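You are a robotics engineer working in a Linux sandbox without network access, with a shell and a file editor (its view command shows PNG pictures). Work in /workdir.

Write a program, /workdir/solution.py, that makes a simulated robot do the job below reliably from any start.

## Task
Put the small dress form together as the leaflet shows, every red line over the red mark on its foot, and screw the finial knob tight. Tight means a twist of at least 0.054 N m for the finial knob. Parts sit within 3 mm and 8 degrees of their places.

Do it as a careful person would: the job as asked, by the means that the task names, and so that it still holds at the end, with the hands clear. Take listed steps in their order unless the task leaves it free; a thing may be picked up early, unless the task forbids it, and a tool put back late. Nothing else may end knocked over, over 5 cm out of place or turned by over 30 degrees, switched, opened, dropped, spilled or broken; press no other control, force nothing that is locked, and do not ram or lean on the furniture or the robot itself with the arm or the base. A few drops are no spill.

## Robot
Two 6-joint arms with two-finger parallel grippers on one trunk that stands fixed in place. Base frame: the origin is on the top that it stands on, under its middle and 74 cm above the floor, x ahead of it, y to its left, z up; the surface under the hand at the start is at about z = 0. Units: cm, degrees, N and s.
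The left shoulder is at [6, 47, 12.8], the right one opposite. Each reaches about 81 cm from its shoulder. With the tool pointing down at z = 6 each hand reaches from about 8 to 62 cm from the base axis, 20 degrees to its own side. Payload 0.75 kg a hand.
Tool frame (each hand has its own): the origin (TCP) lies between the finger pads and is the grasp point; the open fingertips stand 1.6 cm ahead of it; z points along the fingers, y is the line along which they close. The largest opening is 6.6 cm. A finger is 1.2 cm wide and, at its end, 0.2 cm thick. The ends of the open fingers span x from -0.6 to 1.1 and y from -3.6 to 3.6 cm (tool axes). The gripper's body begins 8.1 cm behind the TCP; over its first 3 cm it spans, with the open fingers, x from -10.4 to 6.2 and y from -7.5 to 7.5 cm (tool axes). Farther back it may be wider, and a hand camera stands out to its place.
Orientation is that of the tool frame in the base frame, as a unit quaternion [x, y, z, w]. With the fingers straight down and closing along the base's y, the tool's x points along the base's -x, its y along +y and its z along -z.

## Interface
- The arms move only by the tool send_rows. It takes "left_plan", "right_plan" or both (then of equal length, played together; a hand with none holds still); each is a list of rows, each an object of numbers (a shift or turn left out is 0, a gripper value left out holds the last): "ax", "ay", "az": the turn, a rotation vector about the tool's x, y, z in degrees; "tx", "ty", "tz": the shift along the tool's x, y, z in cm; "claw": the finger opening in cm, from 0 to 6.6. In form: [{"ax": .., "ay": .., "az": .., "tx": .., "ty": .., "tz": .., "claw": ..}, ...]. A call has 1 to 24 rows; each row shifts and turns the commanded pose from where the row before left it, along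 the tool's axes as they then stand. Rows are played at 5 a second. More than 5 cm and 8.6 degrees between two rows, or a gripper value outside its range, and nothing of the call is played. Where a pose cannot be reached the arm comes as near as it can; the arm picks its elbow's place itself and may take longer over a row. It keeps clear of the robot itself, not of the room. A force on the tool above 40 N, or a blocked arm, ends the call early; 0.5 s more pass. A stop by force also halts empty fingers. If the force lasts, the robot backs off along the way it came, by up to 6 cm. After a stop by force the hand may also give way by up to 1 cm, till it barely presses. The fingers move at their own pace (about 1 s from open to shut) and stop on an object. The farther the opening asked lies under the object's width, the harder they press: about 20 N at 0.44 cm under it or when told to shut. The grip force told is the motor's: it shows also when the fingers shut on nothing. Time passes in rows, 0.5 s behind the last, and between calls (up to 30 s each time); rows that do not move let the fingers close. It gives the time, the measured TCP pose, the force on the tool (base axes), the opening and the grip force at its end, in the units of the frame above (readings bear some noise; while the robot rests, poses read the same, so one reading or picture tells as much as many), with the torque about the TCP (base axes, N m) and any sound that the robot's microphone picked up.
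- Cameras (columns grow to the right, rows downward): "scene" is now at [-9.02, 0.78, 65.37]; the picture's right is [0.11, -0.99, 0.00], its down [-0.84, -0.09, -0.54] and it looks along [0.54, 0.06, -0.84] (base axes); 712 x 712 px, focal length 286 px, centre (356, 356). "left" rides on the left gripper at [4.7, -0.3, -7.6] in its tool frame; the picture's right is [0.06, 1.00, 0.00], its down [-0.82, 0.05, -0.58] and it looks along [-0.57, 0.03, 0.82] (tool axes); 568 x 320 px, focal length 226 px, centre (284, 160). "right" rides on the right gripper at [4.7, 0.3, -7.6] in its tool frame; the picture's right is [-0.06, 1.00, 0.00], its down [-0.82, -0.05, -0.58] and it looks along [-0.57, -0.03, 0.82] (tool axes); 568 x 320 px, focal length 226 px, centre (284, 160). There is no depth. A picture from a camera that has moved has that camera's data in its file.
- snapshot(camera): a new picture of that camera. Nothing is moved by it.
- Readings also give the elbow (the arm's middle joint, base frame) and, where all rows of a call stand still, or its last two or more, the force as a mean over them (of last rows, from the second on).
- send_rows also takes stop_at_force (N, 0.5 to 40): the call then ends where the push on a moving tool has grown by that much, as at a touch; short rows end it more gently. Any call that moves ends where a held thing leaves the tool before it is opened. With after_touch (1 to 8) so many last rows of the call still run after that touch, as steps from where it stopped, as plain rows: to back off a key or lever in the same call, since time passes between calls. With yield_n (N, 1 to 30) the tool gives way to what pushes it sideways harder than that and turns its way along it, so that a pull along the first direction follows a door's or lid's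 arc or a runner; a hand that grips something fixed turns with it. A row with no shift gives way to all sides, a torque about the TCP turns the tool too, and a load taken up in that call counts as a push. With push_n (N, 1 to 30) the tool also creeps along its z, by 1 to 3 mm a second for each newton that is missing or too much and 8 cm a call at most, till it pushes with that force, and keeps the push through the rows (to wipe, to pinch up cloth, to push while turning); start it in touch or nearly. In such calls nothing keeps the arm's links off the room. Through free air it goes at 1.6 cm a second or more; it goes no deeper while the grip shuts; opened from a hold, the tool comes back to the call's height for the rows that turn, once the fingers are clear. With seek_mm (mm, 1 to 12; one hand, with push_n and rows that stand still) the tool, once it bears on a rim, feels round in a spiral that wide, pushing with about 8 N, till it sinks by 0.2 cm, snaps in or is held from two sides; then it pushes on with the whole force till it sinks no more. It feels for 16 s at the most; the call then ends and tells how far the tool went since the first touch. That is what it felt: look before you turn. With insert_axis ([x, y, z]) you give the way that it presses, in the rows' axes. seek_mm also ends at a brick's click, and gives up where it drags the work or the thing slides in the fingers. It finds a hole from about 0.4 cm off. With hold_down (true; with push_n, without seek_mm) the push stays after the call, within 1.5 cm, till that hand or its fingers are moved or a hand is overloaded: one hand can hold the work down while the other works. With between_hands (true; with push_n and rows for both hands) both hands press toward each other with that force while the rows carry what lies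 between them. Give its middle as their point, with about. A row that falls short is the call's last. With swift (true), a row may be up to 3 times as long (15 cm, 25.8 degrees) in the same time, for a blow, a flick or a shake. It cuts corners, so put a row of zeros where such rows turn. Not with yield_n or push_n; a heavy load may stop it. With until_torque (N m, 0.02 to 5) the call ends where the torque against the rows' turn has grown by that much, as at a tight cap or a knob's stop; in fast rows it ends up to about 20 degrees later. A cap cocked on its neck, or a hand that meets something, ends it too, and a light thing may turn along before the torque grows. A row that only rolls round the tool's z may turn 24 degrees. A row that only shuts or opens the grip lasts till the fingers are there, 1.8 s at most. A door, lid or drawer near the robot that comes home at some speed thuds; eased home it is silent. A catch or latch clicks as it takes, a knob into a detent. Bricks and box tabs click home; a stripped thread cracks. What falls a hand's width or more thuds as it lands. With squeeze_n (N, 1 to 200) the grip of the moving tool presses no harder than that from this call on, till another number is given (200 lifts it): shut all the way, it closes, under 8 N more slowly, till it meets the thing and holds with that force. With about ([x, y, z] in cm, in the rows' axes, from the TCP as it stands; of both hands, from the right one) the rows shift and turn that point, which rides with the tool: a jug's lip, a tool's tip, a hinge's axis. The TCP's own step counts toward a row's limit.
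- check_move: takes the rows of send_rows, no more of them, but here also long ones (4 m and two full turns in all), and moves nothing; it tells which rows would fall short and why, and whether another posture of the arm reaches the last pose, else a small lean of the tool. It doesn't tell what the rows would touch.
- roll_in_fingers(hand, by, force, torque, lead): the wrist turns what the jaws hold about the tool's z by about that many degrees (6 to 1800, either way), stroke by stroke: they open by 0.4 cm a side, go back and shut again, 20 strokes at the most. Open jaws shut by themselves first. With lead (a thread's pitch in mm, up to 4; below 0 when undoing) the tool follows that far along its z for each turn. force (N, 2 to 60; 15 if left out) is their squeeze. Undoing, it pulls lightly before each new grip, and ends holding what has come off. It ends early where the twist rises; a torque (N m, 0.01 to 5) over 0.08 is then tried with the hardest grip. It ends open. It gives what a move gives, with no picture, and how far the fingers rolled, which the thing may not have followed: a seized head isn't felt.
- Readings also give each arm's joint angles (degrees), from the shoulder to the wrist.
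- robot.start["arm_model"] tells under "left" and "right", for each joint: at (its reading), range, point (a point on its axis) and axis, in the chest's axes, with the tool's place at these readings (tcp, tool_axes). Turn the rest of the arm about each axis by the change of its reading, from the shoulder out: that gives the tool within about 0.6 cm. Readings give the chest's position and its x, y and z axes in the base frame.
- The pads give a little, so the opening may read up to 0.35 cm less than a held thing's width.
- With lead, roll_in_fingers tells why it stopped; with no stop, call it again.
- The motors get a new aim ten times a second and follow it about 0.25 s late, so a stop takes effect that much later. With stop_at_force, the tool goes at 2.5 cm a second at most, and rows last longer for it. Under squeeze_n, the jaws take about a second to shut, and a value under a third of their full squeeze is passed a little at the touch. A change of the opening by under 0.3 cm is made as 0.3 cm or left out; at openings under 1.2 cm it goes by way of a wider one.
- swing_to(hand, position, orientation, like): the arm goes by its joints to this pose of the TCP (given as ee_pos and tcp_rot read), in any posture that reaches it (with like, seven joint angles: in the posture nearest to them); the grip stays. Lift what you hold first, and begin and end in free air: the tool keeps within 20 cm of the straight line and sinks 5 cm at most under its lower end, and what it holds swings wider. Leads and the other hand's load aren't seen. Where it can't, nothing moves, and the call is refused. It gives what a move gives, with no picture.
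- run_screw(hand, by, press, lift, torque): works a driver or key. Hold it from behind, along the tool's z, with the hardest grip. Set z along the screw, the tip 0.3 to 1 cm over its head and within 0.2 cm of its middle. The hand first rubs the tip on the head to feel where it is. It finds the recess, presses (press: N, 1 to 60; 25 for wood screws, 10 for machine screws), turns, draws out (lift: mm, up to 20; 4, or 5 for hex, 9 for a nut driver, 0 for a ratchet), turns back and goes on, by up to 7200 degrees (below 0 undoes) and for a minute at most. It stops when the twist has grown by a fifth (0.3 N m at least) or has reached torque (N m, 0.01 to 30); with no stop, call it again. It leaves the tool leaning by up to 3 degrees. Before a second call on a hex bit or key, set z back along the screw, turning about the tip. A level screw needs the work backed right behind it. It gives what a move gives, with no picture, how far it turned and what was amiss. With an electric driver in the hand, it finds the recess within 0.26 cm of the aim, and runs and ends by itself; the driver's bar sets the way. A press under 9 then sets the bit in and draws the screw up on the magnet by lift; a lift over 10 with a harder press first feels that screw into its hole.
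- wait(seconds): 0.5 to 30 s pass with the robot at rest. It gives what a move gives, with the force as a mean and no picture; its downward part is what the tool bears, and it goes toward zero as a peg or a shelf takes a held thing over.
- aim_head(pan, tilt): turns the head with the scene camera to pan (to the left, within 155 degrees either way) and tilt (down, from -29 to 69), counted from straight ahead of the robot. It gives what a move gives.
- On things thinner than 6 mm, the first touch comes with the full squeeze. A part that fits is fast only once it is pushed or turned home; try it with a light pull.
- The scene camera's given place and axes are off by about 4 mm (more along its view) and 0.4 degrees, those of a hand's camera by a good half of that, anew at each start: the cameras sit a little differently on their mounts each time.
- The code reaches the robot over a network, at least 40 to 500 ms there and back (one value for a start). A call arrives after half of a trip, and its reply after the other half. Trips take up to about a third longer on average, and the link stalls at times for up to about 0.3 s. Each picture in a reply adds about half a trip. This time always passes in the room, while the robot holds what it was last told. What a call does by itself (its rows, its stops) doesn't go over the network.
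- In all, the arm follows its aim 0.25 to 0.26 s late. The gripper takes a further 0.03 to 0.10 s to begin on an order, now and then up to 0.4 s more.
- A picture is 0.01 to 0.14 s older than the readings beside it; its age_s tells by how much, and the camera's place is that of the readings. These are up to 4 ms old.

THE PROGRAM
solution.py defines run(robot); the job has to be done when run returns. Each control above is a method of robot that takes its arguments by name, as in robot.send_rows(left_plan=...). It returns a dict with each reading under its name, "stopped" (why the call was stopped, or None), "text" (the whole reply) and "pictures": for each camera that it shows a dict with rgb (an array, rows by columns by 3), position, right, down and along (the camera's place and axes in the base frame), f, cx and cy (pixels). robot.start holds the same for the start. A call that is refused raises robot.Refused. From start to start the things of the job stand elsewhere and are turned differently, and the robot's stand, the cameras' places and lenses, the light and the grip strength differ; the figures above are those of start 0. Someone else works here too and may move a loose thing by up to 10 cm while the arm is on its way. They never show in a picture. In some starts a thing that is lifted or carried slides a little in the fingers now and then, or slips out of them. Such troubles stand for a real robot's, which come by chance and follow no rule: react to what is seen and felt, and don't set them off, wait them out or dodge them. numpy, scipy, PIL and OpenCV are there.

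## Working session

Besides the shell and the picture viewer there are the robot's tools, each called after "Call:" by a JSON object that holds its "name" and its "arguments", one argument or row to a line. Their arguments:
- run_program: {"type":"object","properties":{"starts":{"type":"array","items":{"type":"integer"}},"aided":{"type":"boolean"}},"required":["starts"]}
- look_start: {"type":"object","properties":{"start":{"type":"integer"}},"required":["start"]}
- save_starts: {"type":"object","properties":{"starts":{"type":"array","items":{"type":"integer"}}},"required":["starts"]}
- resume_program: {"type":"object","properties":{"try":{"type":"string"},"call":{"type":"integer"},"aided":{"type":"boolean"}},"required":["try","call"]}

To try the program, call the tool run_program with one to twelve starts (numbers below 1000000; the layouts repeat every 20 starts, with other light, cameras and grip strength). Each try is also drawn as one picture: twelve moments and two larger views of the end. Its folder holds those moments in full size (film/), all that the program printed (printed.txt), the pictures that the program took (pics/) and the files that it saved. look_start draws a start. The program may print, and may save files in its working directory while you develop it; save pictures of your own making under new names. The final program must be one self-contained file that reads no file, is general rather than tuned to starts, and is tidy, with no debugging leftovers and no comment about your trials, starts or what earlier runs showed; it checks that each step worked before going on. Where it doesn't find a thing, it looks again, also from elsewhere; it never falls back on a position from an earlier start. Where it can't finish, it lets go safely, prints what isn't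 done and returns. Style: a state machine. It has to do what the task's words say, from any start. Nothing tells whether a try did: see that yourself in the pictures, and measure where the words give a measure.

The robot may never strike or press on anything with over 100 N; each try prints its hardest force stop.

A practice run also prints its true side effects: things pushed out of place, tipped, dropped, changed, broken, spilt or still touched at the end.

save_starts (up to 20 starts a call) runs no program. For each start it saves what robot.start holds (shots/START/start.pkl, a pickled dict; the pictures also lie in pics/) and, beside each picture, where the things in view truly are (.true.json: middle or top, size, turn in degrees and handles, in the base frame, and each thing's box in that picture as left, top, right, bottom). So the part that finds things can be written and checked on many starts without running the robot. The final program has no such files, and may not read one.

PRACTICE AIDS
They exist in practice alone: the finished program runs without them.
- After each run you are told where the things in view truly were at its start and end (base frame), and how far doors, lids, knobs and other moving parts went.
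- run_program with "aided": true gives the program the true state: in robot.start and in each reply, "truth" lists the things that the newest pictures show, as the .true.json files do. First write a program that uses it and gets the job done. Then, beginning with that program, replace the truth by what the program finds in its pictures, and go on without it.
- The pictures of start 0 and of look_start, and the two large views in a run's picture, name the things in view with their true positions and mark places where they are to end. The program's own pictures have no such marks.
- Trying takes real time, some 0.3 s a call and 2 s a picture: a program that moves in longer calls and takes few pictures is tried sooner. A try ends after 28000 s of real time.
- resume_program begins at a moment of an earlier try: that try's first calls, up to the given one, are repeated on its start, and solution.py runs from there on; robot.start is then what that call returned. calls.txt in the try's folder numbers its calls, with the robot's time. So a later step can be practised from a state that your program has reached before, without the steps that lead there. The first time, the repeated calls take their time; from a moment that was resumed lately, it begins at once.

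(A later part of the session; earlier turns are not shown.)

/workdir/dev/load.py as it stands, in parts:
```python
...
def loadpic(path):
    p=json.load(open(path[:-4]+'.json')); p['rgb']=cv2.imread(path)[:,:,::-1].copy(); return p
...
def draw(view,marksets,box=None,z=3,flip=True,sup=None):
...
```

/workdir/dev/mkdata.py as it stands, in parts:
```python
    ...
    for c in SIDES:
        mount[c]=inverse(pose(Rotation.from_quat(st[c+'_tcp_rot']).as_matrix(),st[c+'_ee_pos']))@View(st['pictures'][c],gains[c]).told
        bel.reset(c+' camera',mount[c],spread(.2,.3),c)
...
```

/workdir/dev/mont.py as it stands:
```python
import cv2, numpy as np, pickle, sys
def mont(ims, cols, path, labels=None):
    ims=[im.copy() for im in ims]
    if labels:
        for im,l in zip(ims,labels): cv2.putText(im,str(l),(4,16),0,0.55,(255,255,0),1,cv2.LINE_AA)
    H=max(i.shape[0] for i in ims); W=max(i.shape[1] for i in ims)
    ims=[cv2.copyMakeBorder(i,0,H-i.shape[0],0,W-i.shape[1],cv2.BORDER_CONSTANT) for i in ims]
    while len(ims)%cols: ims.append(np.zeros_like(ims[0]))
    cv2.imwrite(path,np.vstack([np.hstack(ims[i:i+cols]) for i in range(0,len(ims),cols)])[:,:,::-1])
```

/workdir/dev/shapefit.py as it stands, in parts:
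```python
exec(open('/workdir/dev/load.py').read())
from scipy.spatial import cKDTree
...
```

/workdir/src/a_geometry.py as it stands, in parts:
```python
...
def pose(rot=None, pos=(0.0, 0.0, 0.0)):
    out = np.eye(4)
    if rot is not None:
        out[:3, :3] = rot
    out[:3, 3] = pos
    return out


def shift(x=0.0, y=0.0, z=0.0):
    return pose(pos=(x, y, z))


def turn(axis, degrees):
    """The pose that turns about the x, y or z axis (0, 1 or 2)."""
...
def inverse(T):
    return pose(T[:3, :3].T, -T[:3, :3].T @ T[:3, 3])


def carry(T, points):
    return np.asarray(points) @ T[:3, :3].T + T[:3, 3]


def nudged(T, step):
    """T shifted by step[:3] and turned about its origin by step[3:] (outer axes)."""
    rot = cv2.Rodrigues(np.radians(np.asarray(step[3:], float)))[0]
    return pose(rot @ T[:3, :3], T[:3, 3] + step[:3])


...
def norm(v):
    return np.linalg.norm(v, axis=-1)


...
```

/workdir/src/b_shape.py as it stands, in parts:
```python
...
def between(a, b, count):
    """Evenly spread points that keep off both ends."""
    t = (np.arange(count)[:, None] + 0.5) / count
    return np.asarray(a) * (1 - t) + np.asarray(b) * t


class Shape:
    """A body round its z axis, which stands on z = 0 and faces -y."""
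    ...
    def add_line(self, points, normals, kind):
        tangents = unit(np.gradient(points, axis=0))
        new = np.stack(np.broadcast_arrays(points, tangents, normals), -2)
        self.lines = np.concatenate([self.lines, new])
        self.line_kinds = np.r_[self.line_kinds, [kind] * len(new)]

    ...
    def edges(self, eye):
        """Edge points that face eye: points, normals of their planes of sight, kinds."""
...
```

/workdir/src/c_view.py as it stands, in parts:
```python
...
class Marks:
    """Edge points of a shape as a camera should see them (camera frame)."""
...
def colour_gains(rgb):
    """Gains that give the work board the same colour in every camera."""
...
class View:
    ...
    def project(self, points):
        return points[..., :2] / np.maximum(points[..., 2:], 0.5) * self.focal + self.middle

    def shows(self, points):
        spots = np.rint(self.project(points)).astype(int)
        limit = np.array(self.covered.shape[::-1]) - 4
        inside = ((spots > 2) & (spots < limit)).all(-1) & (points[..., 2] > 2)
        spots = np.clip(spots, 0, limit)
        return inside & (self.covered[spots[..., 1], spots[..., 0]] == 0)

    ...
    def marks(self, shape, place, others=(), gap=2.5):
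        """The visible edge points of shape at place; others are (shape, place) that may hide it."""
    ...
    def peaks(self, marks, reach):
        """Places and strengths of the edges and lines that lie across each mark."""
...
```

View /workdir/pics/z2.png

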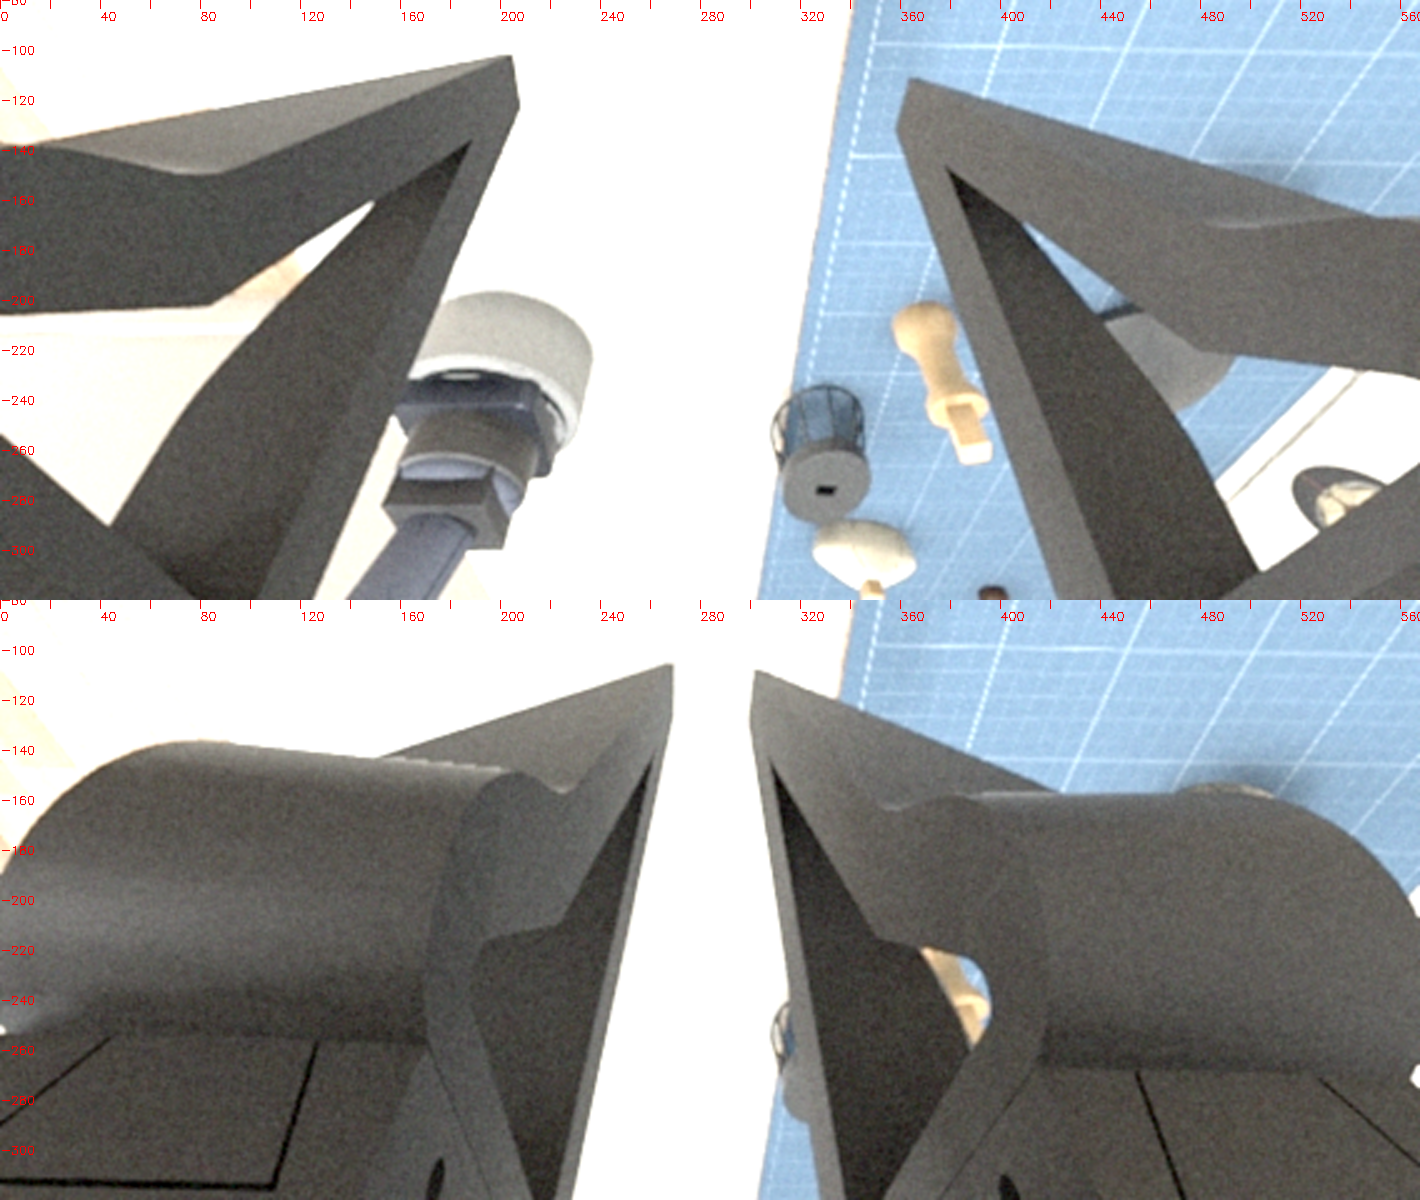

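```bash
cd /workdir && cat > dev/fingerfit.py <<'E'
exec(open('/workdir/dev/load.py').read())
from scipy.optimize import least_squares
def fingers(P,w):
    xa,xb,z0,y0,xc,yc,t,xd,yd=P
    s=Shape(0.1)
    for sg in (1,-1):
        A,B,C,A2,D=[np.array([x,sg*(w/2+y),z]) for x,y,z in ((xa,y0,z0),(xb,y0,z0),(xc,yc,-3),(xa,y0+t,z0),(xd,yd,-2))]
        for a,b,n in ((D,A2,16),(A,B,6),(B,C,16)):
            s.add_line(between(a,b,n)[::-sg],UP*0,OUTLINE)
    return s
sets=[]
for s in range(20):
    st=pickle.load(open(f'/workdir/shots/{s}/start.pkl','rb'))
    for c in SIDES:
        g=colour_gains(st['pictures'][c]['rgb']); v=View(st['pictures'][c],g)
        m=inverse(pose(Rotation.from_quat(st[c+'_tcp_rot']).as_matrix(),st[c+'_ee_pos']))@v.told
        vs=[(v,6.6)]
        if s==19:
            for n,w in zip({'left':(7,10,12),'right':(22,25,27)}[c],(6.6,4.0,1.3)): vs.append((View(loadpic(f'/workdir/runs/006_start19/pics/{n:03d}_{c}.png'),g),w))
        sets.append((s,c,m,vs))
P=np.array([.6,-.5,1.6,0.05,-1.9,.25,.15,1.9,1.4]); M=np.zeros((len(sets),6))
for it,wd in enumerate((8,6,4,3,2,1.5,1,1)):
    TG=[]
    for i,(s,c,m,vs) in enumerate(sets):
        for v,w in vs:
            S=fingers(P,w); T=inverse(nudged(m,M[i])); p,pl,k=S.edges(inverse(T)[:3,3]); mk=Marks(carry(T,p),pl@T[:3,:3].T,k)
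            pla,st=v.peaks(mk,2.5*wd); ww=st**3*np.exp(-.5*(pla/wd)**2); k=ww.argmax(1); j=np.arange(len(k))
            TG.append((i,v,w,v.project(mk.points)+pla[j,k][:,None]*mk.across,ww[j,k]*v.shows(mk.points)*(3 if len(vs)>1 else 1),mk.across))
    def res(x):
        P=x[:9]; M=x[9:].reshape(-1,6); o=[]; Ss={w:fingers(P,w).lines[:,0] for w in (6.6,4.,1.3)}
        for i,v,w,tg,ww,ac in TG:
            o.append(((tg-v.project(carry(inverse(nudged(sets[i][2],M[i])),Ss[w])))*ac).sum(1)*np.sqrt(ww)/1.0)
        return np.concatenate(o+[(M/[.15,.15,.15,.25,.25,.25]).ravel(),(P-[.6,-.5,1.6,0.05,-1.9,.25,.15,1.9,1.4])/.5])
    x=np.r_[P,M.ravel()]; r=res(x); J=np.array([(res(x+1e-3*e)-r)/1e-3 for e in np.eye(len(x))]).T
    x=x-np.linalg.lstsq(J,r,rcond=None)[0]; P=x[:9]; M=x[9:].reshape(-1,6); print(it,np.sqrt((r**2).mean()),np.mean([t[4].mean() for t in TG]),P,flush=True)
for (s,c,m,vs),mm in list(zip(sets,M))[:6]+list(zip(sets,M))[-2:]: print(s,c,nudged(m,mm)[:3,3],mm)
for k in (0,1): print(np.mean([nudged(sets[i][2],M[i])[:3,3] for i in range(k,40,2)],0),np.std([nudged(sets[i][2],M[i])[:3,3] for i in range(k,40,2)],0),M[k::2].std(0))
ims=[]
for v,w in sets[-2][3][1:]+sets[-2][3][:1]:
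    ims.append(draw(v,[v.marks(fingers(P,w),inverse(nudged(sets[-2][2],M[-2])))],box=(110,90,460,250),z=2,flip=False))
mont(ims,2,'/workdir/pics/z2.png')
E
python dev/fingerfit.py
```

```text
0 4.303728611472522 0.9857952216275789 [ 0.42 -0.22  1.67  0.04 -1.93  0.4   1.73  1.69  1.92]
1 2.5542923075600905 1.0388008744852544 [ 0.59 -0.17  1.72  0.02 -1.82  0.42  0.66  1.6   1.78]
2 1.261902098612858 1.0996274727608064 [ 0.63 -0.17  1.71  0.01 -1.81  0.44  0.49  1.63  1.63]
3 0.9048530263770017 1.1014887527759607 [ 0.66 -0.17  1.69  0.   -1.82  0.46  0.43  1.63  1.62]
4 0.6771465589575123 1.0793224462354618 [ 0.71 -0.17  1.7   0.01 -1.83  0.47  0.34  1.61  1.66]
5 0.5290578235906325 1.0704709542396829 [ 0.76 -0.17  1.7   0.01 -1.83  0.47  0.25  1.59  1.71]
6 0.3961618704204562 1.0597269575590222 [ 0.8  -0.17  1.71  0.01 -1.83  0.47  0.17  1.57  1.76]
7 0.3620437032571653 1.072129774365144 [ 0.81 -0.17  1.71  0.01 -1.83  0.47  0.15  1.57  1.77]
0 left [ 4.41 -0.44 -7.19] [-0.34 -0.14  0.37 -0.    0.05 -0.  ]
0 right [ 4.86  0.34 -7.72] [ 0.25  0.06 -0.19  0.03  0.08  0.07]
1 left [ 5.05 -0.3  -7.42] [ 0.38  0.    0.13  0.04  0.11 -0.11]
1 right [ 4.64  0.17 -7.58] [-0.1  -0.19 -0.05  0.14  0.04  0.05]
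2 left [ 4.98 -0.22 -7.65] [ 0.25  0.11 -0.08 -0.13  0.06 -0.14]
2 right [ 5.01  0.28 -7.71] [ 0.42 -0.06 -0.15 -0.05  0.07  0.25]
19 left [ 4.4  -0.31 -7.24] [-0.34 -0.07  0.31 -0.11 -0.17 -0.13]
19 right [ 4.73  0.3  -7.47] [-0.05  0.09  0.07  0.14  0.06  0.12]
[ 4.68 -0.33 -7.51] [0.18 0.16 0.24] [0.19 0.16 0.24 0.09 0.08 0.12]
[ 4.72  0.3  -7.58] [0.2  0.12 0.25] [0.22 0.14 0.26 0.08 0.08 0.14]
```

View /workdir/pics/z2.png

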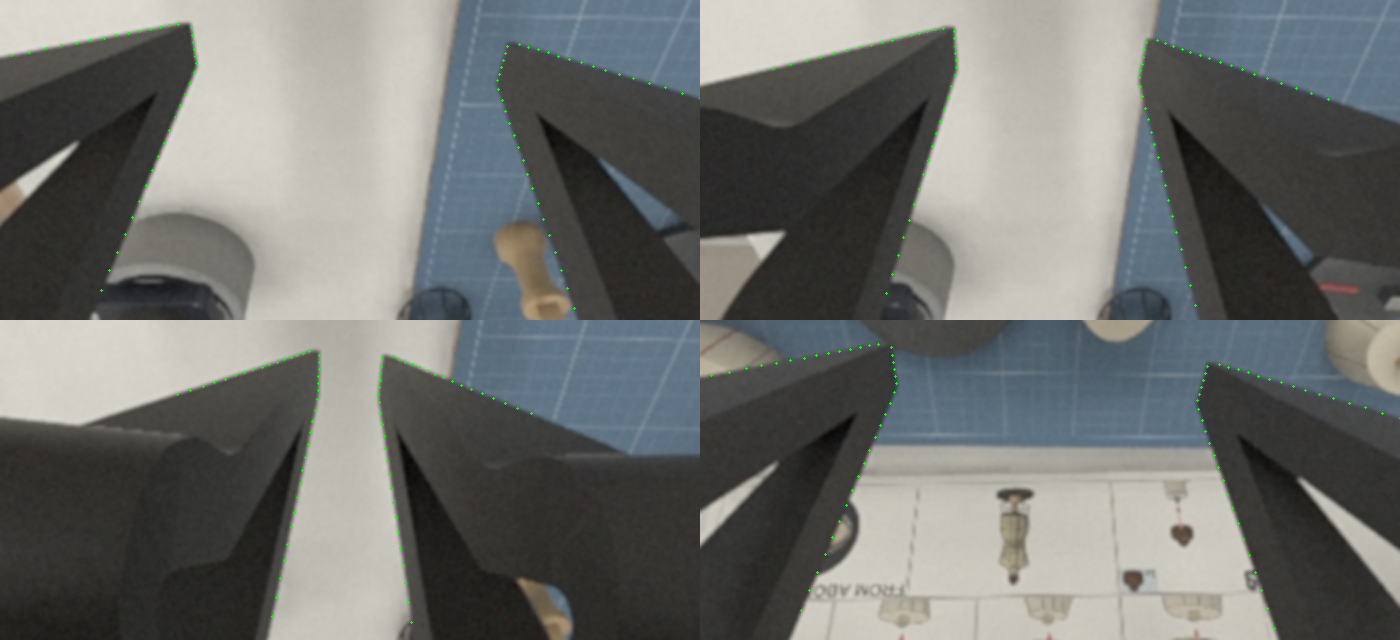

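```bash
cd /workdir && cat >> dev/load.py <<'E'
def short(n): return {'dress form foot':'foot','turned column':'column','hem cage':'cage','finial knob':'knob','dress form work board':'board','dress form leaflet':'leaflet'}.get(n,n.split()[0])
def truth_of(start):
    tr={}
    for f in sorted(glob.glob(f'/workdir/shots/{start}/pics/*.true.json')):
        j=json.load(open(f))
        for t in (j if isinstance(j,list) else j['things']): tr[short(t['name'])]=t
    return tr
E
cat > /tmp/t2.py <<'E'
exec(open('/workdir/dev/load.py').read())
for s in range(20):
    tr=truth_of(s); b=tr['board']; l=tr['leaflet']; Tb=shift(*b['centre'][:2])@turn(2,b['yaw'])
    P={k:np.array(t['centre'][:2]) for k,t in tr.items() if k not in('board','leaflet')}
    gaps=sorted((round(float(norm(P[a]-P[c])-tr[a]['size'][0]/2-tr[c]['size'][0]/2),1),a,c) for a in P for c in P if a<c)
    print(s,b['centre'][:2],b['yaw'],'leaf',carry(inverse(Tb),l['centre']),l['yaw']-b['yaw'],l['size'],'foot',tr['foot']['centre'][:2],len(P),gaps[:2])
st=pickle.load(open('/workdir/shots/14/start.pkl','rb')); st2=pickle.load(open('/workdir/shots/4/start.pkl','rb'))
mont([cv2.resize(x['pictures']['scene']['rgb'][140:500,130:590],None,fx=1.6,fy=1.6,interpolation=cv2.INTER_CUBIC) for x in (st,st2)],2,'/workdir/pics/z2.png')
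E
python /tmp/t2.py
```

```text
0 [36.1, 4.1] -92.0 leaf [-1.03 29.38 13.3 ] 1.0 [42.0, 19.3, 26.5] foot [39.1, 4.0] 9 [(3.2, 'cage', 'hip'), (5.1, 'cage', 'shoulder')]
1 [37.4, -1.7] -92.0 leaf [ 1.28 29.16 13.3 ] 2.0 [42.0, 19.3, 26.5] foot [40.4, -1.8] 9 [(4.4, 'cage', 'foot'), (4.5, 'bust', 'foot')]
2 [37.8, -1.9] -90.0 leaf [-0.5 28.2 13.3] 1.0 [42.0, 19.3, 26.5] foot [38.2, -1.1] 9 [(2.9, 'cage', 'column'), (4.7, 'foot', 'hip')]
3 [37.4, 3.3] -93.0 leaf [-4.22 28.92 13.3 ] 3.0 [42.0, 19.3, 26.5] foot [36.4, 2.1] 9 [(3.7, 'foot', 'hip'), (4.2, 'bust', 'foot')]
4 [33.5, 1.0] -90.0 leaf [ 0.  28.  13.3] 0.0 [42.0, 19.3, 26.5] foot [43.9, 2.3] 9 [(3.7, 'bust', 'foot'), (3.7, 'neck', 'waist')]
5 [37.0, 8.5] -89.0 leaf [ 1.89 28.27 13.3 ] 0.0 [42.0, 19.3, 26.5] foot [36.0, 6.1] 9 [(5.2, 'bust', 'foot'), (5.3, 'cage', 'foot')]
6 [36.6, -2.7] -91.0 leaf [ 3.19 29.26 13.3 ] 0.0 [42.0, 19.3, 26.5] foot [46.2, -6.4] 9 [(5.2, 'neck', 'waist'), (6.0, 'foot', 'hip')]
7 [35.9, 2.3] -90.0 leaf [ 0.  28.8 13.3] 3.0 [42.0, 19.3, 26.5] foot [40.6, 0.7] 9 [(2.7, 'hip', 'knob'), (4.0, 'cage', 'column')]
8 [37.7, 4.2] -91.0 leaf [-2.3  28.76 13.3 ] 1.0 [42.0, 19.3, 26.5] foot [42.4, 5.6] 9 [(4.6, 'neck', 'waist'), (4.9, 'bust', 'cage')]
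9 [37.7, 3.2] -89.0 leaf [-2.3  28.84 13.3 ] -1.0 [42.0, 19.3, 26.5] foot [38.1, 1.7] 9 [(3.1, 'neck', 'waist'), (4.0, 'bust', 'foot')]
10 [38.4, -8.6] -89.0 leaf [ 0.89 28.09 13.3 ] -1.0 [42.0, 19.3, 26.5] foot [46.8, -9.6] 9 [(3.7, 'neck', 'waist'), (5.3, 'column', 'shoulder')]
11 [32.6, -0.9] -88.0 leaf [-2.31 28.5  13.3 ] -2.0 [42.0, 19.3, 26.5] foot [29.5, -9.6] 9 [(1.7, 'cage', 'shoulder'), (4.8, 'neck', 'waist')]
12 [37.2, 5.4] -89.0 leaf [-0.09 29.31 13.3 ] -1.0 [42.0, 19.3, 26.5] foot [45.6, -10.6] 9 [(5.6, 'cage', 'column'), (6.0, 'bust', 'hip')]
13 [33.5, -4.0] -90.0 leaf [ 0.  28.  13.3] 0.0 [42.0, 19.3, 26.5] foot [31.1, -4.3] 9 [(2.3, 'foot', 'hip'), (4.0, 'neck', 'waist')]
14 [33.5, -4.0] -90.0 leaf [ 0.1 27.6 13.3] -1.0 [42.0, 19.3, 26.5] foot [30.3, -4.2] 9 [(5.1, 'foot', 'hip'), (5.3, 'hip', 'shoulder')]
15 [38.4, -9.1] -91.0 leaf [-0.59 28.09 13.3 ] 1.0 [42.0, 19.3, 26.5] foot [46.4, -11.5] 9 [(3.2, 'foot', 'hip'), (3.5, 'bust', 'hip')]
16 [32.8, -3.5] -89.0 leaf [ 0.4 28.9 13.3] -1.0 [42.0, 19.3, 26.5] foot [30.1, -4.4] 9 [(3.2, 'foot', 'hip'), (4.8, 'bust', 'waist')]
17 [36.3, 4.9] -92.0 leaf [-0.24 29.91 13.3 ] 3.0 [42.0, 19.3, 26.5] foot [35.6, 6.1] 9 [(4.1, 'foot', 'hip'), (4.9, 'column', 'foot')]
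18 [32.6, -4.2] -88.0 leaf [-4.19 29.06 13.3 ] -2.0 [42.0, 19.3, 26.5] foot [41.4, -0.4] 9 [(3.2, 'column', 'shoulder'), (4.7, 'cage', 'neck')]
19 [32.9, -0.5] -92.0 leaf [-2.5  28.53 13.3 ] 2.0 [42.0, 19.3, 26.5] foot [35.9, -0.6] 9 [(1.4, 'bust', 'foot'), (3.6, 'neck', 'waist')]
```

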